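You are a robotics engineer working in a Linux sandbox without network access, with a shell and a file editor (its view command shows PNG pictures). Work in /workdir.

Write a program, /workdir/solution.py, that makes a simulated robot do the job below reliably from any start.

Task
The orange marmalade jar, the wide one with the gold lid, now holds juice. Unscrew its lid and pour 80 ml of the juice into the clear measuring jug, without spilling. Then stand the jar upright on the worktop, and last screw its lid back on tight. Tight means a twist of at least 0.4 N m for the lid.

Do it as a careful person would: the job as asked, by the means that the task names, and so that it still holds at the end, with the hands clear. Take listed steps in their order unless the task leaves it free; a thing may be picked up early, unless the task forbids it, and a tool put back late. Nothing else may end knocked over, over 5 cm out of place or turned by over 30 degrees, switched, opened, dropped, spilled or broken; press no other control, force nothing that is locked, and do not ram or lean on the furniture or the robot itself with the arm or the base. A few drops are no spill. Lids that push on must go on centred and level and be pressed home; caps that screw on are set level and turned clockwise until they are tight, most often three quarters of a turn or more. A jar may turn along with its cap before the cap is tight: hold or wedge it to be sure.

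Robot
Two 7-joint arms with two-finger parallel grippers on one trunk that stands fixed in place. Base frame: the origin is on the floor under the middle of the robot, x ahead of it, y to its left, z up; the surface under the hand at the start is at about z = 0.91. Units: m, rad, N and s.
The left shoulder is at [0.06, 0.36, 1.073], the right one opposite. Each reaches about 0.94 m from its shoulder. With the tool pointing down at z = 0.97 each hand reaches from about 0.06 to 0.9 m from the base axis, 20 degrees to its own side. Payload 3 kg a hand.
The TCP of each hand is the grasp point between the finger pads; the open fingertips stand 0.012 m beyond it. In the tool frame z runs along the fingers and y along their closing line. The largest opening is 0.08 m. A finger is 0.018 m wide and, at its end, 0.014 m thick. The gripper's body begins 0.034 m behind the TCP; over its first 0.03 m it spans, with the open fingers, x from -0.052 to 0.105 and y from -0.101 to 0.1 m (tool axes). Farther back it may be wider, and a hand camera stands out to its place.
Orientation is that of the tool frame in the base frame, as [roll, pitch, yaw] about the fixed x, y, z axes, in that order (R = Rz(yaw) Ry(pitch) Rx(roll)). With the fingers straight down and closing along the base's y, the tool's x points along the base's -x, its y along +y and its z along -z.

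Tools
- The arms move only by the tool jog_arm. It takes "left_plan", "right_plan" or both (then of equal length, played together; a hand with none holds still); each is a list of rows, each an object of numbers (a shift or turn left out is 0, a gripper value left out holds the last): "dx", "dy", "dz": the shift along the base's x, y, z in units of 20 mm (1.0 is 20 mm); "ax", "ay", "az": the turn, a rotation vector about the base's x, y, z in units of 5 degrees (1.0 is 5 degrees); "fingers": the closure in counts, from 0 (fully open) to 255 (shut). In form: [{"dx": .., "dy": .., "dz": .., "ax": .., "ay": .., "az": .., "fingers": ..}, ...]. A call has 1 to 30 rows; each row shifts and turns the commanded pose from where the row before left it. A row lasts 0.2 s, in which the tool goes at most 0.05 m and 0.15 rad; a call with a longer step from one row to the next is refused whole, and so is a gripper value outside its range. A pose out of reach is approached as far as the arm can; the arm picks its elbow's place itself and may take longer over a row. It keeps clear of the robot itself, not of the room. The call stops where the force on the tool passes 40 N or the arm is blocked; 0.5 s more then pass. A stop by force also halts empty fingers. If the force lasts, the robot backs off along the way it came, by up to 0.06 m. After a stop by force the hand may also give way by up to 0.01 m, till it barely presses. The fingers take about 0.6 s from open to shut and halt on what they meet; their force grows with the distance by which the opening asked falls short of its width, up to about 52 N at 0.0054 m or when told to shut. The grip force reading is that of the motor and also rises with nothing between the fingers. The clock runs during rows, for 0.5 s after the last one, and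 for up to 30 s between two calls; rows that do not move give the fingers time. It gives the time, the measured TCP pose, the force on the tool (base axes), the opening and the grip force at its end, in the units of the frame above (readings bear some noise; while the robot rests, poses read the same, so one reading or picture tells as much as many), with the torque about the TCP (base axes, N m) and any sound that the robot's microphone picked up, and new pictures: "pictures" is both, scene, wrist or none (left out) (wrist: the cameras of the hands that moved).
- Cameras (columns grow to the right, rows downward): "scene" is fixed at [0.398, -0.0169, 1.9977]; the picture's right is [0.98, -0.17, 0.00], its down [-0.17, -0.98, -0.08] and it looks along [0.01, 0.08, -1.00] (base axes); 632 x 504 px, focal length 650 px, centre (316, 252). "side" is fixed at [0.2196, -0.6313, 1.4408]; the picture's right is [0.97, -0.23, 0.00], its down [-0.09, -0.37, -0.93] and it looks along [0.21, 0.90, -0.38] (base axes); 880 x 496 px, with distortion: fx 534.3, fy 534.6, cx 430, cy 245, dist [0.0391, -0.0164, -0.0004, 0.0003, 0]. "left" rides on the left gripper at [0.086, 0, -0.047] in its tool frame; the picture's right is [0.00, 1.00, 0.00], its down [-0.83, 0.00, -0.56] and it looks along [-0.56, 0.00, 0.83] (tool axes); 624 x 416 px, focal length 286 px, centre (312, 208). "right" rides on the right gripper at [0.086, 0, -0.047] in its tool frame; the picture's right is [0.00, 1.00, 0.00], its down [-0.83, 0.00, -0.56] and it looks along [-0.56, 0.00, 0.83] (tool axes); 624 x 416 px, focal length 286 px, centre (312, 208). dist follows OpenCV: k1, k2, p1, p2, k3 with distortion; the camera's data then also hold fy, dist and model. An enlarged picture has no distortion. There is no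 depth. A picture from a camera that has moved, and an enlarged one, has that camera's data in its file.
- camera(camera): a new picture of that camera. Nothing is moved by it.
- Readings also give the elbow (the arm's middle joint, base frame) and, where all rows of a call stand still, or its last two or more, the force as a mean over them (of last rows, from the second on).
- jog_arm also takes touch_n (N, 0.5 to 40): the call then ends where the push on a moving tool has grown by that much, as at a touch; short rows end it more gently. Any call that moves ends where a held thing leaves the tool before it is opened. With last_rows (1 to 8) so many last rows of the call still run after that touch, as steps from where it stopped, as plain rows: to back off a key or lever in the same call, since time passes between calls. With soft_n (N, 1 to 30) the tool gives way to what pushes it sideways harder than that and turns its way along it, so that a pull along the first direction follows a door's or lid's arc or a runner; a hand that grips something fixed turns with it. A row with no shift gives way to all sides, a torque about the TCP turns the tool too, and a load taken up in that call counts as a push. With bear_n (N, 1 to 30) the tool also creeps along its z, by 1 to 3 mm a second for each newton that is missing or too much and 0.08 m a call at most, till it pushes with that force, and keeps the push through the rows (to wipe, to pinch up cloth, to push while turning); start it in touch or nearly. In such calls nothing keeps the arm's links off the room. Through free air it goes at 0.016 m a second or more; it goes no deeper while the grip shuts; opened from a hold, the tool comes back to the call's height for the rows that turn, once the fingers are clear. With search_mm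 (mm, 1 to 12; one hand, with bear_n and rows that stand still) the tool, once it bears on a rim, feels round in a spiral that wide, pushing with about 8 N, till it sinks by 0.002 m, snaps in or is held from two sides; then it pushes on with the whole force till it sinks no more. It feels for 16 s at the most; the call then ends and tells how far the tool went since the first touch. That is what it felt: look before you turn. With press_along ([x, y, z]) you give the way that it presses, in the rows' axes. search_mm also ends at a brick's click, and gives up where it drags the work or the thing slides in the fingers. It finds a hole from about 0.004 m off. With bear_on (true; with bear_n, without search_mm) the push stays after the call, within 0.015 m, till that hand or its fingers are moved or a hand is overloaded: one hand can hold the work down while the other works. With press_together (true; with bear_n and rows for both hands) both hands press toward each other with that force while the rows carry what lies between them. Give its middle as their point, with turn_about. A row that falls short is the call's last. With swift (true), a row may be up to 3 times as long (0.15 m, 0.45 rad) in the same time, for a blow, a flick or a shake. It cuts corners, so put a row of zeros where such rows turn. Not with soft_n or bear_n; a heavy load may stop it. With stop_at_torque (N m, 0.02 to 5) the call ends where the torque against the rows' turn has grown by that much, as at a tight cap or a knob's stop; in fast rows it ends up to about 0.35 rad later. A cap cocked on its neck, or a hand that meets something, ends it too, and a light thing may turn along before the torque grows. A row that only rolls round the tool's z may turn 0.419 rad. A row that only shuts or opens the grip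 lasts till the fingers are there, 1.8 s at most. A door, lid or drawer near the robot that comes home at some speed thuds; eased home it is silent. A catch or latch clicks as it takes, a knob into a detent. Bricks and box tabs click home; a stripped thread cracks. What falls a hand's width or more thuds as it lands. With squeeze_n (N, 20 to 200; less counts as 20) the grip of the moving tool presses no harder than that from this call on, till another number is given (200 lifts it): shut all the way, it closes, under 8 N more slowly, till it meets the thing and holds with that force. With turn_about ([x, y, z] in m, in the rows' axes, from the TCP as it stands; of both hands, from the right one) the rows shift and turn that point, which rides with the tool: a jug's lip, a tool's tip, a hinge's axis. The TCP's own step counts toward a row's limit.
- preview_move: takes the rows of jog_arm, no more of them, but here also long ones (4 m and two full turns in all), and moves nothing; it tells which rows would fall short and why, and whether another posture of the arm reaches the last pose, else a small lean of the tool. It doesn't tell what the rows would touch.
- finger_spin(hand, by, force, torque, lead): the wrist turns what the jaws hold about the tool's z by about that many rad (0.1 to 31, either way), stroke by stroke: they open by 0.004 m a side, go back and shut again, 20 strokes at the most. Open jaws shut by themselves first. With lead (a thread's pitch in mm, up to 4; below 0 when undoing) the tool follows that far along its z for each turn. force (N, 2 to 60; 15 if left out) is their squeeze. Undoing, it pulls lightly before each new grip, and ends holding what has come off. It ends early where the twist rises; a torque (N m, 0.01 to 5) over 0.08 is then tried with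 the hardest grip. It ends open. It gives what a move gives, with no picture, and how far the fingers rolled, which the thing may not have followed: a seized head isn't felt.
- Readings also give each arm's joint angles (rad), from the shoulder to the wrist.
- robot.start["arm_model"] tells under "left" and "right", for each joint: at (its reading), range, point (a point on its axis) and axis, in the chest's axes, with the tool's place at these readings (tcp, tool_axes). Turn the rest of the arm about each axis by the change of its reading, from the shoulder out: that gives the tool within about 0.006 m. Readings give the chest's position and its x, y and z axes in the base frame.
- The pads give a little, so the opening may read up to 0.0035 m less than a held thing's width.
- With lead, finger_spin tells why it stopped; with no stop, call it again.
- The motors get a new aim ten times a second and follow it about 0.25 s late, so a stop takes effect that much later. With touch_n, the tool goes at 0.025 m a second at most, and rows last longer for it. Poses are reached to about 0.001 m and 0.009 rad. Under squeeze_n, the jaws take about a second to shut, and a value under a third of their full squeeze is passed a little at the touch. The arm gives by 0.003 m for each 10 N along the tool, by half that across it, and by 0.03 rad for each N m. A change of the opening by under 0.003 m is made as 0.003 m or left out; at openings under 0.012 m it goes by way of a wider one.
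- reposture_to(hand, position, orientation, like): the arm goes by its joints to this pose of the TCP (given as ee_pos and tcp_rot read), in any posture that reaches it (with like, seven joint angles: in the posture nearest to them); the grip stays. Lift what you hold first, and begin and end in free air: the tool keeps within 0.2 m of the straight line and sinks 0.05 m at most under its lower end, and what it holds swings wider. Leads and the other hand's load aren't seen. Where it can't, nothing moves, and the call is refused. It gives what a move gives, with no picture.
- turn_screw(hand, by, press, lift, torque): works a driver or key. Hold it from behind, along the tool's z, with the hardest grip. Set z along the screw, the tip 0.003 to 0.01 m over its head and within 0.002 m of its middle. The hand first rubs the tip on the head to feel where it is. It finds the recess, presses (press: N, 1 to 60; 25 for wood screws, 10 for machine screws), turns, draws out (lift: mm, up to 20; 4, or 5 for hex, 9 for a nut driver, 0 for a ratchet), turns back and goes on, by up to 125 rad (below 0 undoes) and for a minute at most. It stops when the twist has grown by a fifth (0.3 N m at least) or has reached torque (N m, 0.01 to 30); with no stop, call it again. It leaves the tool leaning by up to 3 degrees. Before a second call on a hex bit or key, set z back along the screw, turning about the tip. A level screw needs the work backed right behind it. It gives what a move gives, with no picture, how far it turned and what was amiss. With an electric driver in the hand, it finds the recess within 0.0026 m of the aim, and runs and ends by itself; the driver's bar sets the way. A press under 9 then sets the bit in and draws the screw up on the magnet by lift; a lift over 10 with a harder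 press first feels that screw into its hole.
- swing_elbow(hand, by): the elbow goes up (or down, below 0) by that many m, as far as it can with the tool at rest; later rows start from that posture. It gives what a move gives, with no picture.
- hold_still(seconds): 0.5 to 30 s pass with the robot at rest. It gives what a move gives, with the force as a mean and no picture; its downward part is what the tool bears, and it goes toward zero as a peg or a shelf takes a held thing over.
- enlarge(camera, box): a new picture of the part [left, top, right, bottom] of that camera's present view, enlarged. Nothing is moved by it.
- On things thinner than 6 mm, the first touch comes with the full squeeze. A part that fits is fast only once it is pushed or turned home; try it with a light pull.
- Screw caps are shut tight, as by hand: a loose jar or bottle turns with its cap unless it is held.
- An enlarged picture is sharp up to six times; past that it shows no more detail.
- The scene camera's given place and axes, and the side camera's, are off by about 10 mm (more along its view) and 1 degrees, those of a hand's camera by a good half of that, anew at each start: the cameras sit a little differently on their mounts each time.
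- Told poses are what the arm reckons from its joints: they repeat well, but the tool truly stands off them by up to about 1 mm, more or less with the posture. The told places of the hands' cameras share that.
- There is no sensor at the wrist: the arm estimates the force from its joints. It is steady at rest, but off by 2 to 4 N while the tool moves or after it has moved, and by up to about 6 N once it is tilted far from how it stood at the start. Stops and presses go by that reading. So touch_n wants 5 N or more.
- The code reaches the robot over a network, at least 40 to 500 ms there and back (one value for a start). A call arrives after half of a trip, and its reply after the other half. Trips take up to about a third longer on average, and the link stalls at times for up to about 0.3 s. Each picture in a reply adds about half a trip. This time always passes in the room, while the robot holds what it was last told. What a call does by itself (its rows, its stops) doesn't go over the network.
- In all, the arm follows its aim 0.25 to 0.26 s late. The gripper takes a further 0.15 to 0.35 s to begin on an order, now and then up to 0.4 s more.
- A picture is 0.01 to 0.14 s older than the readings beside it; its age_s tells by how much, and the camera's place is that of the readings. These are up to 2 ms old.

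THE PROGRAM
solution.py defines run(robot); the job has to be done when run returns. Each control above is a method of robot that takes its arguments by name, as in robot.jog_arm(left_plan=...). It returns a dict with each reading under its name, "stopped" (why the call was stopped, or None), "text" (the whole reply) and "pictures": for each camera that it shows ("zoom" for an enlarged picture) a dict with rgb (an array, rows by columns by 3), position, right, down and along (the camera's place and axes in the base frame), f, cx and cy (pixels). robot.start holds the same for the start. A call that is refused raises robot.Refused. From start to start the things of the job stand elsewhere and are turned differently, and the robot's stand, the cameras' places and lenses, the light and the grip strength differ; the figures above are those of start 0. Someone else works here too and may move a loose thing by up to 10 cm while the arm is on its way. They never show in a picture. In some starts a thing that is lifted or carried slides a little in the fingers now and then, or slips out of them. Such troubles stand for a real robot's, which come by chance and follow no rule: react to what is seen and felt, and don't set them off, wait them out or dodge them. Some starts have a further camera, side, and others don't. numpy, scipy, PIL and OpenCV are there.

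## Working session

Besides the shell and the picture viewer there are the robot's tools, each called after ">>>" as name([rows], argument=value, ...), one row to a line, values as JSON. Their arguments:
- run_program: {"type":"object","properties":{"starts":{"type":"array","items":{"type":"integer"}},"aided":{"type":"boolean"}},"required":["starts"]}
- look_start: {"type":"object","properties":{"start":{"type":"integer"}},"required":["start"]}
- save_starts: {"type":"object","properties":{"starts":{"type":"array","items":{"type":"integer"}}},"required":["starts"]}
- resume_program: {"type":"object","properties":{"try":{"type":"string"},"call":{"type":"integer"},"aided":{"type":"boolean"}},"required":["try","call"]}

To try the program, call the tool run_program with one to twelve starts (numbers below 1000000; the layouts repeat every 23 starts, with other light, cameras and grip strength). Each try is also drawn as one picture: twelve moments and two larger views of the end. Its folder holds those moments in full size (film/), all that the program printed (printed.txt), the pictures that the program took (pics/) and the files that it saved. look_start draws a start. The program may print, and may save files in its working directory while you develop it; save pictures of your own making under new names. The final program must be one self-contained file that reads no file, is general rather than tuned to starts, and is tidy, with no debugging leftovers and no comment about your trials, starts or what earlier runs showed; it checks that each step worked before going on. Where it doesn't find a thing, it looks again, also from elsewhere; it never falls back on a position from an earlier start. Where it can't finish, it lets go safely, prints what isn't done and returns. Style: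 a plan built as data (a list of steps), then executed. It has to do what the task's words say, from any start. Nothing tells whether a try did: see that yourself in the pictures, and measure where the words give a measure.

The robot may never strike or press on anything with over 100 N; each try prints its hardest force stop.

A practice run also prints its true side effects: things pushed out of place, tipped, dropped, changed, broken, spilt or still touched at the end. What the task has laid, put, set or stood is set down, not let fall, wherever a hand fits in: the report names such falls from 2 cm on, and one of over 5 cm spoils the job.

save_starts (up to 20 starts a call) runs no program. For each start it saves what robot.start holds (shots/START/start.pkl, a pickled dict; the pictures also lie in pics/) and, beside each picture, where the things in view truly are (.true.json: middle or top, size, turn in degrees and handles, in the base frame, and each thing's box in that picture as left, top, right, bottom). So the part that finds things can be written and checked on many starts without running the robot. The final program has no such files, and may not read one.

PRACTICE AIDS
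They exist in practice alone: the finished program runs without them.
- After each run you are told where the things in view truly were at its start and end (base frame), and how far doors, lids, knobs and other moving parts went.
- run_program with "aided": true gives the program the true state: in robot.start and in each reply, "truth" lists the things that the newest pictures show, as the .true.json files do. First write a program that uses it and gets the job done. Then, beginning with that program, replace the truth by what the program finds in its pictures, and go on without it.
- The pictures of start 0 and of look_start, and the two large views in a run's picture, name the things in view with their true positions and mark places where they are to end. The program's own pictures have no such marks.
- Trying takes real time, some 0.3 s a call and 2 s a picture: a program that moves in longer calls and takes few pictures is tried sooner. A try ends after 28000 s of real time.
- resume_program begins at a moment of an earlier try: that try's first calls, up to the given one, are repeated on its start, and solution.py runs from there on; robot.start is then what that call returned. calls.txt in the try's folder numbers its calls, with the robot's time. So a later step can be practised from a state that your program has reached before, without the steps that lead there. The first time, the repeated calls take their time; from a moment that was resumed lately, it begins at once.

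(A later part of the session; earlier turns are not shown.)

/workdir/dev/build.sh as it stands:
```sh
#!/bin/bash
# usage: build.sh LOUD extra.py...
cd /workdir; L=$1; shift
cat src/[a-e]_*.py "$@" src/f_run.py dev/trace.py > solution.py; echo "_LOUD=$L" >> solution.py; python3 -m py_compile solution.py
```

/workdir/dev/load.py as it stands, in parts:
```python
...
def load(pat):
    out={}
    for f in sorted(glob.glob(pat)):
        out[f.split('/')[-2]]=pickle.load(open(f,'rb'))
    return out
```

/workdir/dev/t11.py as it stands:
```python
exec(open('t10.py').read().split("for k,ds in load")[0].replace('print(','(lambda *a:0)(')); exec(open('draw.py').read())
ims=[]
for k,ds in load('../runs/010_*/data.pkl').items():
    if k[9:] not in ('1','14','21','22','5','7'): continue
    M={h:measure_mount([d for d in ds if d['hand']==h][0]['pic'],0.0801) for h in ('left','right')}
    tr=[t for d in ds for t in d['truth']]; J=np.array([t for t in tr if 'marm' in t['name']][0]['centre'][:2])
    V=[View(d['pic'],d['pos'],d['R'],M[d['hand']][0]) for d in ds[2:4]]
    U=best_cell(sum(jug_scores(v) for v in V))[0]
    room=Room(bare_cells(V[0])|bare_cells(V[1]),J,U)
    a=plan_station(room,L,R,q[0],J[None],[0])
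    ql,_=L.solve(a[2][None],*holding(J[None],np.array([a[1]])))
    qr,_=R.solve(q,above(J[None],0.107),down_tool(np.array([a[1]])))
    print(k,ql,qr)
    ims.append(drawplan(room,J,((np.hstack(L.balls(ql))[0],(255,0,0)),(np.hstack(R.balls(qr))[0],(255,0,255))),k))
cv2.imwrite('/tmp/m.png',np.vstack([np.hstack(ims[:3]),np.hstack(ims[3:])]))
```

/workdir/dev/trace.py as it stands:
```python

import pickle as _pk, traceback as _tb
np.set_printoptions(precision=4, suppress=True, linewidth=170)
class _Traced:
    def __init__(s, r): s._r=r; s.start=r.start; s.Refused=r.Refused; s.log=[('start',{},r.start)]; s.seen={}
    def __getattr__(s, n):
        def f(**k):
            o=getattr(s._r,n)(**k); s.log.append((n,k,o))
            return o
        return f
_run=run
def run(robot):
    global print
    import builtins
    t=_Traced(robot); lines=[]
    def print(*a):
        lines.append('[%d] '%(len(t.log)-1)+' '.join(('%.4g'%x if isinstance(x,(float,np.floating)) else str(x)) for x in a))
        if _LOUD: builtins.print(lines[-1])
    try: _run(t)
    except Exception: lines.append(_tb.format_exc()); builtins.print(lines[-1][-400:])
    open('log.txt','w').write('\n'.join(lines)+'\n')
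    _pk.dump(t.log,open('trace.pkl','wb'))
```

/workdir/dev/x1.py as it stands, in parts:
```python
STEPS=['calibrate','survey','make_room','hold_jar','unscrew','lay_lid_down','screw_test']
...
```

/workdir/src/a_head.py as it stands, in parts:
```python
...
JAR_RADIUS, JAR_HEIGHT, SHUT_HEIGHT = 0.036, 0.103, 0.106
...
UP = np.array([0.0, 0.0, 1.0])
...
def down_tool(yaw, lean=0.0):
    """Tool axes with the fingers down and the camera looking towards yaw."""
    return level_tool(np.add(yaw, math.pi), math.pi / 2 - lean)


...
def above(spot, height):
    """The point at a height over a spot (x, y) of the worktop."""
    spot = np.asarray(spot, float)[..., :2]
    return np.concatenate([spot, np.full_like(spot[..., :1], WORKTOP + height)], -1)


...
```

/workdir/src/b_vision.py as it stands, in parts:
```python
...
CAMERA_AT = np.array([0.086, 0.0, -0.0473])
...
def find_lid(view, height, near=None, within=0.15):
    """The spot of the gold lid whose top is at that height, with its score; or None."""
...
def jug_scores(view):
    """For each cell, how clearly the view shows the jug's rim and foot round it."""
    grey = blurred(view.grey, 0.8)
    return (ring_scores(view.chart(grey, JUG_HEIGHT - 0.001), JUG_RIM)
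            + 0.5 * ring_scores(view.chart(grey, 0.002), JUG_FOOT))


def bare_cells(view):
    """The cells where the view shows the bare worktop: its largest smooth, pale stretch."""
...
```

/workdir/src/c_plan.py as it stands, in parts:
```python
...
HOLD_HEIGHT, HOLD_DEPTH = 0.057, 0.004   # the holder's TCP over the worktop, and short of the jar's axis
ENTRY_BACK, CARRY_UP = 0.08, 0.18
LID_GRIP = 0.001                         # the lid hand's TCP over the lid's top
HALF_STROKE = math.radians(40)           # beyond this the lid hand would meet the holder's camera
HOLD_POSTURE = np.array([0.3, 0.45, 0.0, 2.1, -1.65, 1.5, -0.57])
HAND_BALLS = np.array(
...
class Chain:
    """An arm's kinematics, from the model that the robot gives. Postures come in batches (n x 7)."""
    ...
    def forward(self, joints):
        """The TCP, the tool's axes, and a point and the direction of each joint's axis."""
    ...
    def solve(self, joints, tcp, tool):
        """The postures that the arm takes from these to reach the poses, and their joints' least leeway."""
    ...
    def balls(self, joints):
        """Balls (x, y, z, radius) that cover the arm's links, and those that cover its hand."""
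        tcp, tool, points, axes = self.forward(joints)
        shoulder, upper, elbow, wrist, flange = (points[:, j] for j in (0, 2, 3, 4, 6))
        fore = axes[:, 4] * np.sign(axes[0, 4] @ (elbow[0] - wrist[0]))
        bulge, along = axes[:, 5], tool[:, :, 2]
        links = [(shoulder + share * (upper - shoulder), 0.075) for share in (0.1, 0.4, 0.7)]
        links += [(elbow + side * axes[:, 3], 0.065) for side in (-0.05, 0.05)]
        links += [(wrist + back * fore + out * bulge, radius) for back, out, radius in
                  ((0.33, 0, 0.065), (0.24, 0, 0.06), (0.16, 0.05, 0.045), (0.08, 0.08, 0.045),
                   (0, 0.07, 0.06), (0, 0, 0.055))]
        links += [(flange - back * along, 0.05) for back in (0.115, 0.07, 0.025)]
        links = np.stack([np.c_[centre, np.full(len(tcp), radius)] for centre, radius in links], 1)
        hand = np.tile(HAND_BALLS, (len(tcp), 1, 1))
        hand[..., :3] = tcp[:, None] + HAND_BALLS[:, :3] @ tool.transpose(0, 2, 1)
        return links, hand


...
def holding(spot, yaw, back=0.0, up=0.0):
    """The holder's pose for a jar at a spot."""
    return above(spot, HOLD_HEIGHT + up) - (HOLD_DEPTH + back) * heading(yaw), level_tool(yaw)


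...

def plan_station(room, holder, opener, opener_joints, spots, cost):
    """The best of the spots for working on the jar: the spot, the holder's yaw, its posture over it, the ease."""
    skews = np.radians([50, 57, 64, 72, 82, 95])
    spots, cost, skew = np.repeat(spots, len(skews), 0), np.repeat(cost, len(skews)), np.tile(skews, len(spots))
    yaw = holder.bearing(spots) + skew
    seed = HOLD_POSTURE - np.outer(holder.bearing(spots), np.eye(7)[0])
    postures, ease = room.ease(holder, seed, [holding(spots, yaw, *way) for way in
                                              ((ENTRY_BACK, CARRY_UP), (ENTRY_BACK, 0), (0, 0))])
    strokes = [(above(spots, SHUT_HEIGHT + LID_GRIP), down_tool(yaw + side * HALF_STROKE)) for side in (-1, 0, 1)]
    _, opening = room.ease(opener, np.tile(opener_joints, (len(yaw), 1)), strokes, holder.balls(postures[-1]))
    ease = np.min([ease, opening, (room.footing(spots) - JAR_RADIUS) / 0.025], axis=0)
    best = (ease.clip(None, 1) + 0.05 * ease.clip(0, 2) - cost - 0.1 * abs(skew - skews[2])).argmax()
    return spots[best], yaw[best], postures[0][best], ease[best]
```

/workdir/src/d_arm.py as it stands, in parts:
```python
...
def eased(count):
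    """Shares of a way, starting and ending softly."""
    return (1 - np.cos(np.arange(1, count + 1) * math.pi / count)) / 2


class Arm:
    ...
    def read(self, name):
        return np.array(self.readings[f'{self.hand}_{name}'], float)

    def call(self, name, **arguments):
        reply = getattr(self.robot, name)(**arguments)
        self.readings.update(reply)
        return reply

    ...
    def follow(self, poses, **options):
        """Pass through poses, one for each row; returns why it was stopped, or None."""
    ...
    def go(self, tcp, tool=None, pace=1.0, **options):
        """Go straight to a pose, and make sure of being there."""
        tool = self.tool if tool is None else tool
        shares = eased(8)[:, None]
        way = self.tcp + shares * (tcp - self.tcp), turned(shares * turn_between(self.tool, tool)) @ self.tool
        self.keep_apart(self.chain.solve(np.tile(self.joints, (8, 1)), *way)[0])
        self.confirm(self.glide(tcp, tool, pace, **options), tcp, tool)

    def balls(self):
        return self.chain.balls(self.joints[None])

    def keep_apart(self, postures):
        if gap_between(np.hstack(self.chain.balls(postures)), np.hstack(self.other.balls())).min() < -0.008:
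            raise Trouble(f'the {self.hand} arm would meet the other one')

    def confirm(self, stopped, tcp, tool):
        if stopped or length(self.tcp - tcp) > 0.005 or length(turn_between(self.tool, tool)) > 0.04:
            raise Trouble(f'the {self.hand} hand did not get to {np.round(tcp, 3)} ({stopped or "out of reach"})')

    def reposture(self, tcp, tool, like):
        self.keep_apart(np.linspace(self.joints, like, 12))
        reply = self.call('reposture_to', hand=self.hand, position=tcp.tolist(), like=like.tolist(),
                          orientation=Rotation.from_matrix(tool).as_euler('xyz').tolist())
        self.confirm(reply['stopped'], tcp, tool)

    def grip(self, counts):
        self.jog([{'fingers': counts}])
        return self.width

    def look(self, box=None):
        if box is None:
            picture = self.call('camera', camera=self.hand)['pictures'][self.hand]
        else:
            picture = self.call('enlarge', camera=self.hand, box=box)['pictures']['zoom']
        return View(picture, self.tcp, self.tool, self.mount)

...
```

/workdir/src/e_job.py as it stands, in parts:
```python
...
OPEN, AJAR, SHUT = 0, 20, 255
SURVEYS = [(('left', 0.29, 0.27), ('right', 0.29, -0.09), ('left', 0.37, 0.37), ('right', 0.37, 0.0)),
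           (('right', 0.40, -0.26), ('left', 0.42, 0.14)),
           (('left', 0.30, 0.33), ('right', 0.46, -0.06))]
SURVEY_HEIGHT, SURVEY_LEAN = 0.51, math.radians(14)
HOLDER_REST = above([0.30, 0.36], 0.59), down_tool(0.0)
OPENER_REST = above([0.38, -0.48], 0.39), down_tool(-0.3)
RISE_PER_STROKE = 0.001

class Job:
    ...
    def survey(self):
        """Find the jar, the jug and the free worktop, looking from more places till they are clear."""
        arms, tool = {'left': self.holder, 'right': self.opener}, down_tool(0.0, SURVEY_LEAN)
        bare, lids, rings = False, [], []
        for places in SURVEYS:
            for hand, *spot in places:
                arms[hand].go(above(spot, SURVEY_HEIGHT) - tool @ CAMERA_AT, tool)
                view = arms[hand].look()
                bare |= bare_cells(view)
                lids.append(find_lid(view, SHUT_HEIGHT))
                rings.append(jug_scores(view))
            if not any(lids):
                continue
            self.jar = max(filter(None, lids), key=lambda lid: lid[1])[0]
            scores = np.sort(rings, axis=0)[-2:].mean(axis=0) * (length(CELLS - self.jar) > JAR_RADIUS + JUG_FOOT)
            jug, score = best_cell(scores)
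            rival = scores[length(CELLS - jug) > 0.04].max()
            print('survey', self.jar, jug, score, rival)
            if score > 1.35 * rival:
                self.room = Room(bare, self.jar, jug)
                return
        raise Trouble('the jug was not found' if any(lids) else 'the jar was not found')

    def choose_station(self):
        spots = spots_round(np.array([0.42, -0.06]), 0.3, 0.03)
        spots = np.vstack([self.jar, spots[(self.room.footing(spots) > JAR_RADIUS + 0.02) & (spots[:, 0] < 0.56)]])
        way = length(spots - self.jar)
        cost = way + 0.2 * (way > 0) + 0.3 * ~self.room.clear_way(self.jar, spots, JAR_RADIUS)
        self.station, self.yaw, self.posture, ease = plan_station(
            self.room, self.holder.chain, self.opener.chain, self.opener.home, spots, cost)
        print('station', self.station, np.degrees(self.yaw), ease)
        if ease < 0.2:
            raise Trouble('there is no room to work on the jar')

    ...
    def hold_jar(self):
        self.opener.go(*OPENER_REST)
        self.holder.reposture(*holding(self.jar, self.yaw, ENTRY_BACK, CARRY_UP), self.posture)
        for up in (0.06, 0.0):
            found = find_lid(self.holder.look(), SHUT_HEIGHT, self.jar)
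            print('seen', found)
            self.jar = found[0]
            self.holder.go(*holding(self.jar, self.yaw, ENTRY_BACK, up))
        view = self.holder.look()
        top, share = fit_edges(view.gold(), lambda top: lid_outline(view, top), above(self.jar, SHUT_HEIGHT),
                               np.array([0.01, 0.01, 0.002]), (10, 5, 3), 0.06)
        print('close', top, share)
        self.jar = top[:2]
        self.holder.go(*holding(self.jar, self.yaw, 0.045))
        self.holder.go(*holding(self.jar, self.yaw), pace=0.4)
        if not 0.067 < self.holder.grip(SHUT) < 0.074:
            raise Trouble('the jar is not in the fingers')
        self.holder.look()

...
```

>>> run_program(starts=[5], aided=true)

```text
start 5: the program ran to its end; ended at 36 s after 26 calls; force stops 0; side effects: none; picture: runs/012_start5/film.png
truly, at the start (base frame, m): orange marmalade jar middle [0.477, -0.148, 0.961], turned -93.0 degrees; measuring jug middle [0.437, 0.065, 0.982], turned -39.0 degrees; main worktop top [0.69, 0.186, 0.91], turned 90.0 degrees; lid middle [0.565, -0.203, 1.004], turned 110.0 degrees; lid middle [0.477, -0.148, 1.009], turned -93.0 degrees; spice jar middle [0.565, -0.203, 0.96], turned 110.0 degrees; salt shaker middle [0.65, -0.273, 0.954], turned 90.0 degrees; blender plug middle [0.58, 0.247, 0.978], turned 0.0 degrees; blender rotor middle [0.643, -0.046, 0.942], turned to 0.0 degrees (shut 0.0, open 360.0); potato masher middle [0.888, -0.216, 0.939], turned 102.0 degrees
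truly, at the end (base frame, m): orange marmalade jar middle [0.42, -0.18, 0.961], turned -93.0 degrees; measuring jug middle [0.437, 0.065, 0.982], turned -39.0 degrees; main worktop top [0.69, 0.186, 0.91], turned 90.0 degrees; lid middle [0.42, -0.18, 1.009], turned -93.0 degrees; front right burner knob middle [0.567, -0.515, 0.926], turned to 230.0 degrees (shut 0.0, open 245.0); back right burner knob middle [0.567, -0.615, 0.926], turned to 0.0 degrees (shut 0.0, open 245.0); lid middle [0.565, -0.203, 1.004], turned 110.0 degrees
truly, parts that move: blender rotor turns from 0 (shut) to 360 (open) degrees: 0 at the start, 0 to 0 on the way, 0 at the end; front right burner knob turns from 0 (shut) to 245 (open) degrees: 230 at the start, 230 to 230 on the way, 230 at the end; back right burner knob turns from 0 (shut) to 245 (open) degrees: 0 at the start, 0 to 0 on the way, 0 at the end
[0] == calibrate 0
[0] == survey 0
[8] survey [ 0.4794 -0.1475] [0.426 0.076] 0.7377 0.3128
[8] == make_room 9.9
[8] station [ 0.42 -0.18] 7.685 1.341
[20] set down stopped in row 7 (right hand): the force on the tool changed by as much as was asked; the commanded pose now lies on the row's line, as far along as the tool got [ 0.0003  0.0002 -0.0003] [-0.3  0.2 -3.4]
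[24] == hold_jar 32.5
py", line 454, in call
    reply = getattr(self.robot, name)(**arguments)
  File "solution.py", line 736, in f
    o=getattr(s._r,n)(**k); s.log.append((n,k,o))
           ~~~~~~~~~~~~^^
Refused: it found no way there; nothing moved
```

```bash
cd /workdir/dev; cat > t12.py <<'E'
import pickle
exec(open('../src/a_head.py').read()+open('../src/b_vision.py').read()+open('../src/c_plan.py').read())
np.set_printoptions(precision=2,suppress=True,linewidth=170)
T=pickle.load(open('../runs/012_start5/trace.pkl','rb'))
L=Chain(T[0][2],'left'); q0=np.array(T[-1][2]['left_joint angles']); print(q0, T[8][2]['left_joint angles'])
for q0 in (q0,np.array(T[8][2]['left_joint angles'])):
  for like in ([1.41,0.37,0.06,1.79,-1.6,1.56,-0.99],[1.25,-0.08,0.08,2.36,-1.72,1.39,-0.84],[1.52,-0.45,0.17,2.72,-1.55,1.49,-0.86]):
    P,R,_,_=L.forward(np.linspace(q0,like,30)); q=q0[None]
    for p,r in zip(P,R): q,lw=L.solve(q,p[None],r[None])
    print(q[0]-like,lw,P[::6].ravel())
E
python3 t12.py
```

```text
Traceback (most recent call last):
  File "/workdir/dev/t12.py", line 5, in <module>
    L=Chain(T[0][2],'left'); q0=np.array(T[-1][2]['left_joint angles']); print(q0, T[8][2]['left_joint angles'])
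                                                                                   ~~~~~~~^^^^^^^^^^^^^^^^^^^^^
KeyError: 'left_joint angles'
```

```bash
cd /workdir/dev; sed -i 's/T\[8\]/T[7]/g' t12.py; python3 t12.py; python3 - <<'E'
import pickle
T=pickle.load(open('/workdir/runs/012_start5/trace.pkl','rb'))
print(list(T[8][2].keys())); print(T[7][2]['text'][:900])
E
```

```text
[ 0.17 -0.5  -0.07  1.34 -0.05  2.31  0.07] [0.173, -0.274, -0.152, 1.587, -0.037, 2.068, 0.017]
[-0.46  0.06  0.55  0.   -0.16  0.16 -0.01] [1.1] [ 0.3   0.36  1.5   0.41  0.31  1.44  0.48  0.21  1.38  0.51  0.06  1.31  0.45 -0.12  1.23]
[-0.55 -0.02  0.54 -0.    0.03 -0.05  0.01] [0.68] [0.3  0.36 1.5  0.39 0.34 1.43 0.46 0.27 1.37 0.49 0.16 1.31 0.45 0.01 1.24]
[-0.56 -0.13  0.5   0.01  0.13 -0.27 -0.02] [0.31] [0.3  0.36 1.5  0.36 0.31 1.42 0.39 0.24 1.35 0.38 0.14 1.29 0.31 0.04 1.22]
[-0.39  0.04  0.46  0.   -0.13  0.13 -0.01] [1.13] [ 0.44  0.37  1.35  0.5   0.3   1.3   0.53  0.2   1.26  0.53  0.05  1.23  0.46 -0.12  1.19]
[-0.49 -0.01  0.47 -0.    0.02 -0.04  0.  ] [0.68] [0.44 0.37 1.35 0.48 0.33 1.29 0.5  0.26 1.26 0.51 0.15 1.23 0.46 0.01 1.19]
[-0.53 -0.12  0.47  0.    0.12 -0.25 -0.02] [0.31] [0.44 0.37 1.35 0.44 0.3  1.29 0.43 0.22 1.25 0.39 0.13 1.22 0.32 0.04 1.19]
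['stopped', 'text', 'taken', 'truth', 'pictures']
t: 9.9
left_ee_pos: [0.4419, 0.3698, 1.3536]
left_tcp_rot: [-3.14, -0.243, 3.141]
left_ft_force: [-3.2, 0.1, -0.7]
left_ft_torque: [0.01, -0.51, -0.08]
left_grip_width: 0.0799
left_grasp_force: 0.0
left_joint angles: [0.173, -0.274, -0.152, 1.587, -0.037, 2.068, 0.017]
left_elbow: [0.0549, 0.3738, 1.3989]
right_ee_pos: [0.4418, -0.0005, 1.3535]
right_tcp_rot: [-3.142, -0.243, -3.141]
right_ft_force: [-0.7, -1.2, 0.4]
right_ft_torque: [0.02, 0.13, -0.04]
right_grip_width: 0.0799
right_grasp_force: 0.1
right_joint angles: [0.372, 0.192, 0.382, 1.068, 0.108, 2.072, 0.798]
right_elbow: [0.1752, -0.282, 1.369]
right joints allow a turn about the tool's z of: [1.222, -4.538]
chest position: [-0.0, 0.0003, 1.073]
chest axes: [[1.0, 0.0001, 0.0001], [-0.0001, 1.0, 0.0], [-0.0001, 0.0, 1.0]]
```

```bash
cd /workdir/src; python3 - <<'E'
s=open('d_arm.py').read()
i=s.index("    def reposture("); j=s.index("    def grip(")
s=s[:i]+'''    def swing(self, posture):
        """Go to a posture by the joints, in a few stages."""
        self.keep_apart(np.linspace(self.joints, posture, 12))
        stages = np.linspace(self.joints, posture, 2 + int(abs(posture - self.joints).max() / 0.6))[1:]
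        for like, tcp, tool in zip(stages, *self.chain.forward(stages)[:2]):
            reply = self.call('reposture_to', hand=self.hand, position=tcp.tolist(), like=like.tolist(),
                              orientation=Rotation.from_matrix(tool).as_euler('xyz').tolist())
            self.confirm(reply['stopped'], tcp, tool)

'''+s[j:]
open('d_arm.py','w').write(s)
s=open('e_job.py').read()
s=s.replace("self.holder.reposture(*holding(self.jar, self.yaw, ENTRY_BACK, CARRY_UP), self.posture)","self.holder.swing(self.posture)")
i=s.index("SURVEYS = "); j=s.index("SURVEY_HEIGHT,")
s=s[:i]+'''SURVEYS = [([0.29, 0.27], [0.29, -0.09]), ([0.37, 0.37], [0.37, 0.0]),   # places of the left and right camera
           ([0.42, 0.12], [0.40, -0.26]), ([0.25, 0.33], [0.48, -0.08])]
'''+s[j:]
i=s.index("        arms, tool = {"); j=s.index("            self.jar = max(")
s=s[:i]+'''        tool = down_tool(0.0, SURVEY_LEAN)
        bare, lids, rings = False, [], []
        for places in SURVEYS:
            moves = list(zip((self.holder, self.opener), above(places, SURVEY_HEIGHT) - tool @ CAMERA_AT))
            for arm, tcp in sorted(moves, key=lambda move: -abs(move[1][1] - move[0].other.tcp[1])):
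                arm.go(tcp, tool)
            for view in (self.holder.look(), self.opener.look()):
                bare |= bare_cells(view)
                lids.append(find_lid(view, SHUT_HEIGHT))
                rings.append(jug_scores(view))
            if len(lids) < 4 or not any(lids):
                continue
'''+s[j:]
open('e_job.py','w').write(s)
E
../dev/build.sh True dev/x1.py
```

```text
(no output)
```

>>> run_program(starts=[5], aided=true)

```text
start 5: the program ran to its end; ended at 39 s after 28 calls; force stops 0; side effects: none; picture: runs/013_start5/film.png
truly, at the start (base frame, m): orange marmalade jar middle [0.477, -0.148, 0.961], turned -93.0 degrees; measuring jug middle [0.437, 0.065, 0.982], turned -39.0 degrees; main worktop top [0.69, 0.186, 0.91], turned 90.0 degrees; lid middle [0.565, -0.203, 1.004], turned 110.0 degrees; lid middle [0.477, -0.148, 1.009], turned -93.0 degrees; spice jar middle [0.565, -0.203, 0.96], turned 110.0 degrees; salt shaker middle [0.65, -0.273, 0.954], turned 90.0 degrees; blender plug middle [0.58, 0.247, 0.978], turned 0.0 degrees; blender rotor middle [0.643, -0.046, 0.942], turned to 0.0 degrees (shut 0.0, open 360.0); potato masher middle [0.888, -0.216, 0.939], turned 102.0 degrees
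truly, at the end (base frame, m): orange marmalade jar middle [0.421, -0.18, 0.961], turned -93.0 degrees; measuring jug middle [0.437, 0.065, 0.982], turned -39.0 degrees; main worktop top [0.69, 0.186, 0.91], turned 90.0 degrees; blender plug middle [0.58, 0.247, 0.978], turned 0.0 degrees; lid middle [0.421, -0.18, 1.009], turned -93.0 degrees; lid middle [0.565, -0.203, 1.004], turned 110.0 degrees; blender rotor middle [0.643, -0.046, 0.942], turned to 0.0 degrees (shut 0.0, open 360.0); front right burner knob middle [0.567, -0.515, 0.926], turned to 230.0 degrees (shut 0.0, open 245.0); spice jar middle [0.565, -0.203, 0.96], turned 110.0 degrees; back right burner knob middle [0.567, -0.615, 0.926], turned to 0.0 degrees (shut 0.0, open 245.0)
truly, parts that move: blender rotor turns from 0 (shut) to 360 (open) degrees: 0 at the start, 0 to 0 on the way, 0 at the end; front right burner knob turns from 0 (shut) to 245 (open) degrees: 230 at the start, 230 to 230 on the way, 230 at the end; back right burner knob turns from 0 (shut) to 245 (open) degrees: 0 at the start, 0 to 0 on the way, 0 at the end
[0] == calibrate 0
[0] == survey 0
[8] survey [ 0.4785 -0.1474] [0.426 0.076] 0.7474 0.32
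[8] == make_room 9.5
[8] station [ 0.42 -0.18] 7.685 1.319
[20] set down stopped in row 7 (right hand): the force on the tool changed by as much as was asked; the commanded pose now lies on the row's line, as far along as the tool got [ 0.0006 -0.0001 -0.0002] [-0.3 -0.4 -2.6]
[24] == hold_jar 32.4
py", line 454, in call
    reply = getattr(self.robot, name)(**arguments)
  File "solution.py", line 739, in f
    o=getattr(s._r,n)(**k); s.log.append((n,k,o))
           ~~~~~~~~~~~~^^
Refused: it found no way there; nothing moved
```

```bash
cd /workdir/dev; tail -5 ../runs/013_start5/calls.txt | cut -c1-400; python3 - <<'E'
import pickle
T=pickle.load(open('/workdir/runs/013_start5/trace.pkl','rb'))
for n,k,o in T[-3:]:
    print(n,k if n!='jog_arm' else '',o['left_joint angles'],o['left_ee_pos'],o['right_ee_pos'],o['right_joint angles'])
E
```

```text
23 30.4 s camera
24 32.4 s jog_arm
25 35.6 s jog_arm
26 37.1 s reposture_to
27 38.7 s reposture_to
jog_arm  [0.169, -0.499, -0.072, 1.337, -0.049, 2.307, 0.075] [0.3001, 0.3596, 1.5002] [0.38, -0.48, 1.3] [0.079, -0.656, -0.271, 2.065, -0.168, 1.716, 0.141]
reposture_to {'hand': 'left', 'position': [0.44548259524634426, 0.26487749350641665, 1.3945190813689652], 'like': [0.5726583305709074, -0.2530245260665215, -0.02274740799127225, 1.5472106757031712, -0.557790546030065, 2.0696205527924105, -0.2618551861787658], 'orientation': [2.65673432311286, -0.28121991809779523, 2.615493712715087]} [0.576, -0.253, -0.026, 1.548, -0.557, 2.068, -0.262] [0.4457, 0.2645, 1.3942] [0.3801, -0.481, 1.3004] [0.077, -0.656, -0.272, 2.063, -0.169, 1.716, 0.14]
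reposture_to {'hand': 'left', 'position': [0.4849456619622313, 0.0567597889954945, 1.290752712177448], 'like': [0.9763166611418149, -0.007049052133042966, 0.026505184017455496, 1.7574213514063421, -1.0665810920601297, 1.8322411055848213, -0.5987103723575317], 'orientation': [2.218968120853141, -0.8176978347604539, 2.01407284004404]} [0.763, -0.005, 0.239, 1.752, -1.063, 1.836, -0.599] [0.4848, 0.0563, 1.291] [0.38, -0.481, 1.3004] [0.077, -0.656, -0.272, 2.063, -0.169, 1.716, 0.14]
```

```bash
cd /workdir/src; python3 - <<'E'
s=open('d_arm.py').read()
i=s.index("    def swing("); j=s.index("    def grip(")
s=s[:i]+'''    def swing(self, posture):
        """Go to the pose of a far posture, along the curve that the joints would take."""
        count = math.ceil(abs(posture - self.joints).max() / 0.05) + 1
        postures = self.joints + eased(count)[:, None] * (posture - self.joints)
        self.keep_apart(postures)
        tcps, tools = self.chain.forward(postures)[:2]
        self.confirm(self.follow(zip(tcps, tools)), tcps[-1], tools[-1])

'''+s[j:]
open('d_arm.py','w').write(s)
s=open('c_plan.py').read()
s=s.replace("ENTRY_BACK, CARRY_UP = 0.08, 0.18","ENTRY_BACK, CARRY_UP = 0.06, 0.17")
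s=s.replace("HOLD_POSTURE = np.array([0.3, 0.45, 0.0, 2.1, -1.65, 1.5, -0.57])","HOLD_POSTURE = np.array([-0.05, 0.15, 0.55, 2.1, -1.7, 1.55, -0.9])\nHOLDER_REST = above([0.30, 0.36], 0.59), down_tool(0.0)\nOPENER_REST = above([0.38, -0.48], 0.39), down_tool(-0.3)")
s=s.replace('''        links = [(shoulder + share * (upper - shoulder), 0.075) for share in (0.1, 0.4, 0.7)]
''','''        links = [(shoulder + share * (upper - shoulder), 0.07) for share in (0.35, 0.7)]
        links += [(shoulder + side * axes[:, 1], 0.065) for side in (-0.07, 0, 0.07)] + [(shoulder - 0.12 * UP, 0.08)]
''')
s=s.replace('''def plan_station(room, holder, opener, opener_joints, spots, cost):''','''def plan_station(room, holder, opener, spots, cost):''')
s=s.replace('''    postures, ease = room.ease(holder, seed, [holding(spots, yaw, *way) for way in
                                              ((ENTRY_BACK, CARRY_UP), (ENTRY_BACK, 0), (0, 0))])
''','''    resting = opener.solve(opener.at[None], *OPENER_REST)[0]
    entry = [holding(spots, yaw, *way) for way in ((ENTRY_BACK, CARRY_UP), (ENTRY_BACK, 0), (0, 0))]
    postures, ease = room.ease(holder, seed, entry, opener.balls(resting))
''').replace("np.tile(opener_joints, (len(yaw), 1))","np.tile(resting, (len(yaw), 1))").replace("skews = np.radians([50, 57, 64, 72, 82, 95])","skews = np.radians([43, 50, 57, 64, 72, 82, 95])").replace("abs(skew - skews[2])","abs(skew - skews[3])")
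open('c_plan.py','w').write(s)
s=open('e_job.py').read()
s=s.replace("HOLDER_REST = above([0.30, 0.36], 0.59), down_tool(0.0)\nOPENER_REST = above([0.38, -0.48], 0.39), down_tool(-0.3)\n","")
s=s.replace("self.opener.chain, self.opener.home, spots","self.opener.chain, spots")
s=s.replace("        self.holder.swing(self.posture)\n","        self.holder.swing(self.posture)\n        print('swung', self.holder.joints - self.posture)\n")
open('e_job.py','w').write(s)
E
cd ../dev; sed -i 's/plan_station(room,L,R,q\[0\],/plan_station(room,L,R,/' t10.py t11.py; python3 t10.py; ./build.sh True dev/x1.py
```

```text
[[ 0.26 -0.31  0.34  2.54  0.12  0.9   1.03]] [0.5] [0.02] [0.03] [0.05] [-0.]
[[ 0.36 -0.3   0.24  2.54  0.09  0.9   0.36]] [0.5] [0.02] [0.03] [0.04] [-0.]
[[ 0.45 -0.29  0.15  2.54  0.06  0.89 -0.31]] [0.5] [0.02] [0.03] [0.05] [0.]
lowest link 0.873
1  edge 0.24 wall 0.80 [0.51 0.06] [0.34 0.4 ] here 9 0.61 | moved [0.48 0.06] 7 1.13 [ 0.52 -0.4   0.52  2.65 -1.74  1.13 -0.76] 146 0.6s
11 edge 0.23 wall 0.77 [ 0.28 -0.06] [0.31 0.11] here -6 -0.20 | moved [ 0.33 -0.15] -19 1.03 [ 0.93 -0.2   0.52  2.48 -1.83  1.17 -0.76] 94 0.4s
13 edge 0.23 wall 0.78 [ 0.27 -0.2 ] [0.36 0.33] here -19 0.16 | moved [ 0.36 -0.18] -11 1.10 [ 0.94  0.01  0.52  2.29 -1.77  1.35 -0.83] 145 0.5s
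14 edge 0.33 wall 0.57 [ 0.39 -0.14] [0.5  0.11] here -7 0.88 | moved [ 0.42 -0.15] -5 1.12 [ 0.84  0.03  0.52  2.27 -1.78  1.35 -0.83] 45 0.2s
18 edge 0.28 wall 0.72 [ 0.33 -0.02] [0.34 0.16] here 2 -0.15 | moved [ 0.36 -0.09] -13 1.11 [ 0.86 -0.32  0.52  2.59 -1.77  1.15 -0.75] 84 0.3s
19 edge 0.24 wall 0.57 [ 0.28 -0.13] [0.4  0.11] here -9 0.24 | moved [ 0.3  -0.12] -20 1.02 [ 0.99 -0.33  0.52  2.6  -1.77  1.14 -0.76] 85 0.3s
2  edge 0.24 wall 0.77 [0.29 0.24] [0.42 0.4 ] here 36 0.17 | moved [0.45 0.09] 8 1.08 [ 0.56 -0.55  0.52  2.77 -1.66  1.1  -0.79] 146 0.6s
21 edge 0.24 wall 0.80 [ 0.28 -0.01] [ 0.52 -0.06] here -9 0.40 | moved [ 0.3  -0.06] -17 1.12 [ 0.99 -0.52  0.52  2.74 -1.68  1.1  -0.78] 93 0.4s
22 edge 0.23 wall 0.72 [ 0.45 -0.19] [0.38 0.04] here 17 -0.10 | moved [ 0.39 -0.24] -18 0.82 [ 0.91  0.12  0.48  2.16 -1.95  1.22 -0.83] 42 0.2s
5  edge 0.23 wall 0.77 [ 0.48 -0.15] [0.42 0.08] here -8 0.02 | moved [ 0.45 -0.18] -4 1.06 [ 0.83  0.14  0.5   2.14 -1.83  1.37 -0.86] 65 0.3s
7  edge 0.33 wall 0.67 [ 0.66 -0.11] [0.42 0.13] here 12 -0.88 | moved [ 0.51 -0.15] 15 1.10 [ 0.8   0.37  0.52  1.87 -1.72  1.67 -0.96] 46 0.2s
9  edge 0.24 wall 0.77 [ 0.35 -0.02] [0.38 0.52] here -10 1.11 | moved [ 0.36 -0.03] -9 1.19 [ 0.85 -0.49  0.52  2.72 -1.69  1.11 -0.77] 148 0.6s
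```

>>> run_program(starts=[5], aided=true)

```text
start 5: the program ran to its end; ended at 25 s after 18 calls; force stops 0; side effects: none; picture: runs/014_start5/film.png
truly, at the start (base frame, m): orange marmalade jar middle [0.477, -0.148, 0.961], turned -93.0 degrees; measuring jug middle [0.437, 0.065, 0.982], turned -39.0 degrees; main worktop top [0.69, 0.186, 0.91], turned 90.0 degrees; lid middle [0.565, -0.203, 1.004], turned 110.0 degrees; lid middle [0.477, -0.148, 1.009], turned -93.0 degrees; spice jar middle [0.565, -0.203, 0.96], turned 110.0 degrees; salt shaker middle [0.65, -0.273, 0.954], turned 90.0 degrees; blender plug middle [0.58, 0.247, 0.978], turned 0.0 degrees; blender rotor middle [0.643, -0.046, 0.942], turned to 0.0 degrees (shut 0.0, open 360.0); potato masher middle [0.888, -0.216, 0.939], turned 102.0 degrees
truly, at the end (base frame, m): orange marmalade jar middle [0.467, -0.16, 0.961], turned -95.0 degrees; measuring jug middle [0.437, 0.065, 0.982], turned -39.0 degrees; main worktop top [0.69, 0.186, 0.91], turned 90.0 degrees; lid middle [0.467, -0.16, 1.009], turned -95.0 degrees; lid middle [0.565, -0.203, 1.004], turned 110.0 degrees; spice jar middle [0.565, -0.203, 0.96], turned 110.0 degrees; salt shaker middle [0.65, -0.273, 0.954], turned 90.0 degrees; blender rotor middle [0.643, -0.046, 0.942], turned to 0.0 degrees (shut 0.0, open 360.0); front right burner knob middle [0.567, -0.515, 0.926], turned to 230.0 degrees (shut 0.0, open 245.0); potato masher middle [0.888, -0.216, 0.939], turned 102.0 degrees; blender plug middle [0.58, 0.247, 0.978], turned 0.0 degrees
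truly, parts that move: blender rotor turns from 0 (shut) to 360 (open) degrees: 0 at the start, 0 to 0 on the way, 0 at the end; front right burner knob turns from 0 (shut) to 245 (open) degrees: 230 at the start, 230 to 230 on the way, 230 at the end
[0] == calibrate 0
[0] == survey 0
[8] survey [ 0.4794 -0.1468] [0.426 0.076] 0.7167 0.3311
[8] == make_room 9.9
[8] station [ 0.45 -0.18] -4.169 1.119
l)
    ~~~~~~~~~~~~^^^^^^^^^^^^^^^^^^^^^^^^^^^^^^^^^^^^^^^^^^^^^^^^^^^
  File "solution.py", line 504, in confirm
    raise Trouble(f'the {self.hand} hand did not get to {np.round(tcp, 3)} ({stopped or "out of reach"})')
<run_path>.Trouble: the right hand did not get to [ 0.45  -0.18   1.037] (stopped in row 4 (right hand): the held thing left the tool; the commanded pose is now the measured one)
```

```bash
cd /workdir/dev; cat > tr.py <<'E'
import pickle,sys,glob
import numpy as np
np.set_printoptions(precision=4,suppress=True,linewidth=200)
def loadT(run): return pickle.load(open(glob.glob(f'/workdir/runs/{run}*/trace.pkl')[0],'rb'))
def things(o):
    out=[]
    for t in o.get('truth') or []:
        n='jar' if t['name']=='orange marmalade jar' else 'jug' if 'jug' in t['name'] else 'lid' if t['name']=='lid' and t['size'][0]>0.05 else None
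        if n: out.append('%s %s y%d t%d'%(n,t['centre'],t['yaw'],t['tilt']))
    return '; '.join(out)
if __name__=='__main__':
    T=loadT(sys.argv[1]); a,b=int(sys.argv[2]),int(sys.argv[3])
    for i,(n,k,o) in list(enumerate(T))[a:b+1]:
        if n in('camera','enlarge'): print(i,n,k['camera'],things(o)); continue
        h='left' if 'left_plan' in k or k.get('hand')=='left' or n=='hold_still' else 'right'
        print(i,n[:4],h[0],len(k.get(h+'_plan',[])),o['t'],o[h+'_ee_pos'],'F',o[h+'_ft_force'],'Tz',o[h+'_ft_torque'][2],'w',o[h+'_grip_width'],o[h+'_grasp_force'],(o['stopped'] or '')[:70],[l for l in o['text'].split('\n') if 'sound' in l or 'heard' in l] or '')
E
python3 tr.py 014 9 20; python3 -c "
from tr import *
print(loadT('014')[-1][2]['text'][:600])"
```

```text
9 jog_ l 9 13.4 [0.3002, 0.3599, 1.4998] F [0.1, 0.5, -0.8] Tz -0.1 w 0.0799 0.1  
10 jog_ r 11 16.2 [0.4798, -0.1469, 1.1564] F [0.0, 0.1, 1.3] Tz 0.02 w 0.0799 0.0  
11 camera right jar [0.477, -0.148, 0.961] y-93 t0; jug [0.437, 0.065, 0.982] y-39 t0; lid [0.477, -0.148, 1.009] y-93 t0
12 jog_ r 5 17.9 [0.4775, -0.1477, 1.056] F [1.0, 0.2, -0.7] Tz -0.03 w 0.0799 0.0  
13 camera right jar [0.477, -0.148, 0.961] y-93 t0; jug [0.437, 0.065, 0.982] y-39 t0; lid [0.477, -0.148, 1.009] y-93 t0
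14 jog_ r 2 19.1 [0.4775, -0.1486, 1.0409] F [-0.1, 0.2, 0.6] Tz -0.05 w 0.0799 0.1  
15 jog_ r 2 20.6 [0.4766, -0.148, 1.0172] F [-0.2, 0.4, 0.6] Tz 0.07 w 0.0799 0.0  
16 jog_ r 1 22.7 [0.4769, -0.1479, 1.0173] F [-0.6, -0.2, -0.4] Tz 0.12 w 0.0601 47.0  
17 jog_ r 3 23.9 [0.4768, -0.1477, 1.0372] F [-0.1, 0.0, -3.5] Tz -0.07 w 0.0601 47.1  
18 jog_ r 4 25.2 [0.4503, -0.1802, 1.0371] F [0.4, -0.1, -0.4] Tz -0.04 w 0.0 31.8 stopped in row 4 (right hand): the held thing left the tool; the comma 
t: 25.2
left_ee_pos: [0.3001, 0.3599, 1.4998]
left_tcp_rot: [3.14, 0.002, -3.142]
left_ft_force: [-1.5, -1.1, 1.4]
left_ft_torque: [0.2, -0.24, 0.1]
left_grip_width: 0.0799
left_grasp_force: 0.0
left_joint angles: [0.171, -0.506, -0.073, 1.346, -0.051, 2.299, 0.073]
left_elbow: [-0.0189, 0.3799, 1.3889]
right_ee_pos: [0.4503, -0.1802, 1.0371]
right_tcp_rot: [3.136, 0.002, 2.74]
right_ft_force: [0.4, -0.1, -0.4]
right_ft_torque: [0.09, 0.18, -0.04]
right_grip_width: 0.0
right_grasp_force: 31.8
right_joint angles: [0.195, -0.325, 0.229, 2.505, 0.093, 0.951, 0.761]
right_elbow: [0.032, -0.346, 1.
```

```bash
cd /workdir/src; cat > f_run.py <<'E'

def run(robot):
    job = Job(robot)
    for step in STEPS:
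        print('==', step, job.holder.readings['t'])
        try:
            getattr(job, step)()
        except Trouble as e:
            if step != 'make_room': raise
            print('TROUBLE', e); job.opener.grip(OPEN); job.opener.go(job.opener.tcp + 0.15 * UP)
            job.jar = find_lid(job.opener.look(), SHUT_HEIGHT, job.jar)[0]
            getattr(job, step)()
E
sed -i 's/builtins.print(lines\[-1\]\[-400:\])/builtins.print(lines[-1].strip().split("\\n")[-1][:200])/' ../dev/trace.py; ../dev/build.sh True dev/x1.py
```

```text
(no output)
```

>>> run_program(starts=[5], aided=true)

```text
start 5: the program ran to its end; ended at 192 s after 125 calls; force stops 0; side effects: none; picture: runs/015_start5/film.png
truly, at the start (base frame, m): orange marmalade jar middle [0.477, -0.148, 0.961], turned -93.0 degrees; measuring jug middle [0.437, 0.065, 0.982], turned -39.0 degrees; main worktop top [0.69, 0.186, 0.91], turned 90.0 degrees; lid middle [0.565, -0.203, 1.004], turned 110.0 degrees; lid middle [0.477, -0.148, 1.009], turned -93.0 degrees; spice jar middle [0.565, -0.203, 0.96], turned 110.0 degrees; salt shaker middle [0.65, -0.273, 0.954], turned 90.0 degrees; blender plug middle [0.58, 0.247, 0.978], turned 0.0 degrees; blender rotor middle [0.643, -0.046, 0.942], turned to 0.0 degrees (shut 0.0, open 360.0); potato masher middle [0.888, -0.216, 0.939], turned 102.0 degrees
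truly, at the end (base frame, m): orange marmalade jar middle [0.45, -0.181, 0.961], turned -94.0 degrees; measuring jug middle [0.437, 0.065, 0.982], turned -39.0 degrees; main worktop top [0.69, 0.186, 0.91], turned 90.0 degrees; lid middle [0.45, -0.181, 1.01], turned -44.0 degrees; spice jar middle [0.565, -0.203, 0.96], turned 110.0 degrees; lid middle [0.565, -0.203, 1.004], turned 110.0 degrees; salt shaker middle [0.65, -0.273, 0.954], turned 90.0 degrees; blender rotor middle [0.643, -0.046, 0.942], turned to 0.0 degrees (shut 0.0, open 360.0); front right burner knob middle [0.567, -0.515, 0.926], turned to 230.0 degrees (shut 0.0, open 245.0)
truly, parts that move: blender rotor turns from 0 (shut) to 360 (open) degrees: 0 at the start, 0 to 0 on the way, 0 at the end; front right burner knob turns from 0 (shut) to 245 (open) degrees: 230 at the start, 230 to 230 on the way, 230 at the end; back right burner knob turns from 0 (shut) to 245 (open) degrees: 0 at the start, 0 to 0 on the way, 0 at the end
.0001 0.     0.0025] [-0.5 -1.1 -0.3]
[64] == lay_lid_down 104.1
[65] park [ 0.4183 -0.5298] 0 1.26
[69] set down stopped in row 7 (right hand): the force on the tool changed by as much as was asked; the commanded pose now lies on the row's line, as far along as the tool got [-0.0005  0.0003  0.    ] [-0.3 -0.2  0.5]
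[72] == screw_test 120
[88] touch stopped in row 10 (right hand): the force on the tool changed by as much as was asked; the commanded pose now lies on the row's line, as far along as the tool got [ 0.4505 -0.1802  1.0208] [-0.3  0.4  0. ]
[90] 0 0 None [ 0.4505 -0.1805  1.0205] [0.7 2.1 4.9] 0.07 0.06 [ 0.2177 -0.0932 20.1883]
[91] 0 1 None [ 0.4507 -0.1805  1.0203] [-1.9  1.   5. ] -0.01 0.03 [ 0.0828 -0.1209  0.0668]
[92] 0 2 None [ 0.4505 -0.1807  1.0197] [-0.6 -0.6  1.7] 0.07 0.04 [  0.0608  -0.1341 -19.9295]
[93] 0 3 None [ 0.4505 -0.1807  1.0195] [-1.5 -0.3  5.3] 0.05 0.04 [  0.0612  -0.0913 -39.7538]
[95] open [ 0.4504 -0.1808  1.0194] 0.09
[98] 1 0 None [ 0.4506 -0.1805  1.0173] [-0.5  1.1  5.5] 0 0.01 [-0.5039  0.0645 19.9593]
[99] 1 1 None [ 0.4507 -0.1809  1.0172] [-2.4 -0.4  5.8] 0.06 -0.07 [-0.4826  0.1505 -0.1047]
[100] 1 2 None [ 0.4506 -0.1808  1.0169] [-3.9  0.3  5. ] 0.04 -0.08 [ -0.6748   0.2894 -20.0432]
[101] 1 3 None [ 0.4504 -0.1809  1.0167] [0.8 0.4 3.1] 0.01 -0.07 [ -0.5167   0.3613 -40.2113]
[103] open [ 0.4506 -0.1811  1.0147] -0.08
[106] 2 0 None [ 0.4503 -0.1805  1.0159] [-4.3 -0.4  5.8] 0.15 -0.13 [ 0.3204  0.0329 20.0735]
[107] 2 1 None [ 0.4506 -0.1804  1.0158] [-2.8 -1.2  7. ] 0.03 -0.01 [ 0.4299 -0.0881  0.1815]
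[108] 2 2 None [ 0.4507 -0.1802  1.0157] [-2.6 -1.3  4.5] -0.01 0.08 [  0.5496  -0.3159 -19.8139]
[109] 2 3 None [ 0.4511 -0.1803  1.0157] [-3.6 -1.1  3.8] 0.17 0.08 [  0.6242  -0.4078 -39.9245]
[111] open [ 0.4507 -0.1804  1.0157] 0.22
[114] 3 0 stopped in row 4 (right hand): the torque grew by the amount asked; the commanded pose is now the measured one [ 0.4503 -0.1801  1.0131] [1.  1.6 0.1] -0.36 0.58 [-0.6631 -0.0873 23.3391]
[115] more None [ 0.4502 -0.1801  1.013 ] [ 0.3 -1.1  0.2] 0.46 -0.09 [-0.7781 -0.0918 21.792 ]
[116] more None [ 0.4502 -0.1802  1.0129] [ 0.1 -0.9  0.7] 0.53 -0.25 [-0.9043  0.0318 18.9281]
[117] more None [ 0.4501 -0.1803  1.0129] [ 0.3 -0.4  0.3] 0.59 -0.32 [-0.7916  0.1175 16.3502]
[118] more None [ 0.4502 -0.1806  1.0129] [-2.2 -0.2  0.5] 0.8 -0.36 [-0.5575  0.1493 13.0841]
[119] more None [ 0.4498 -0.1804  1.0128] [-0.9 -0.8  0.4] 1.04 -0.74 [-0.4929 -0.0096 10.5623]
```

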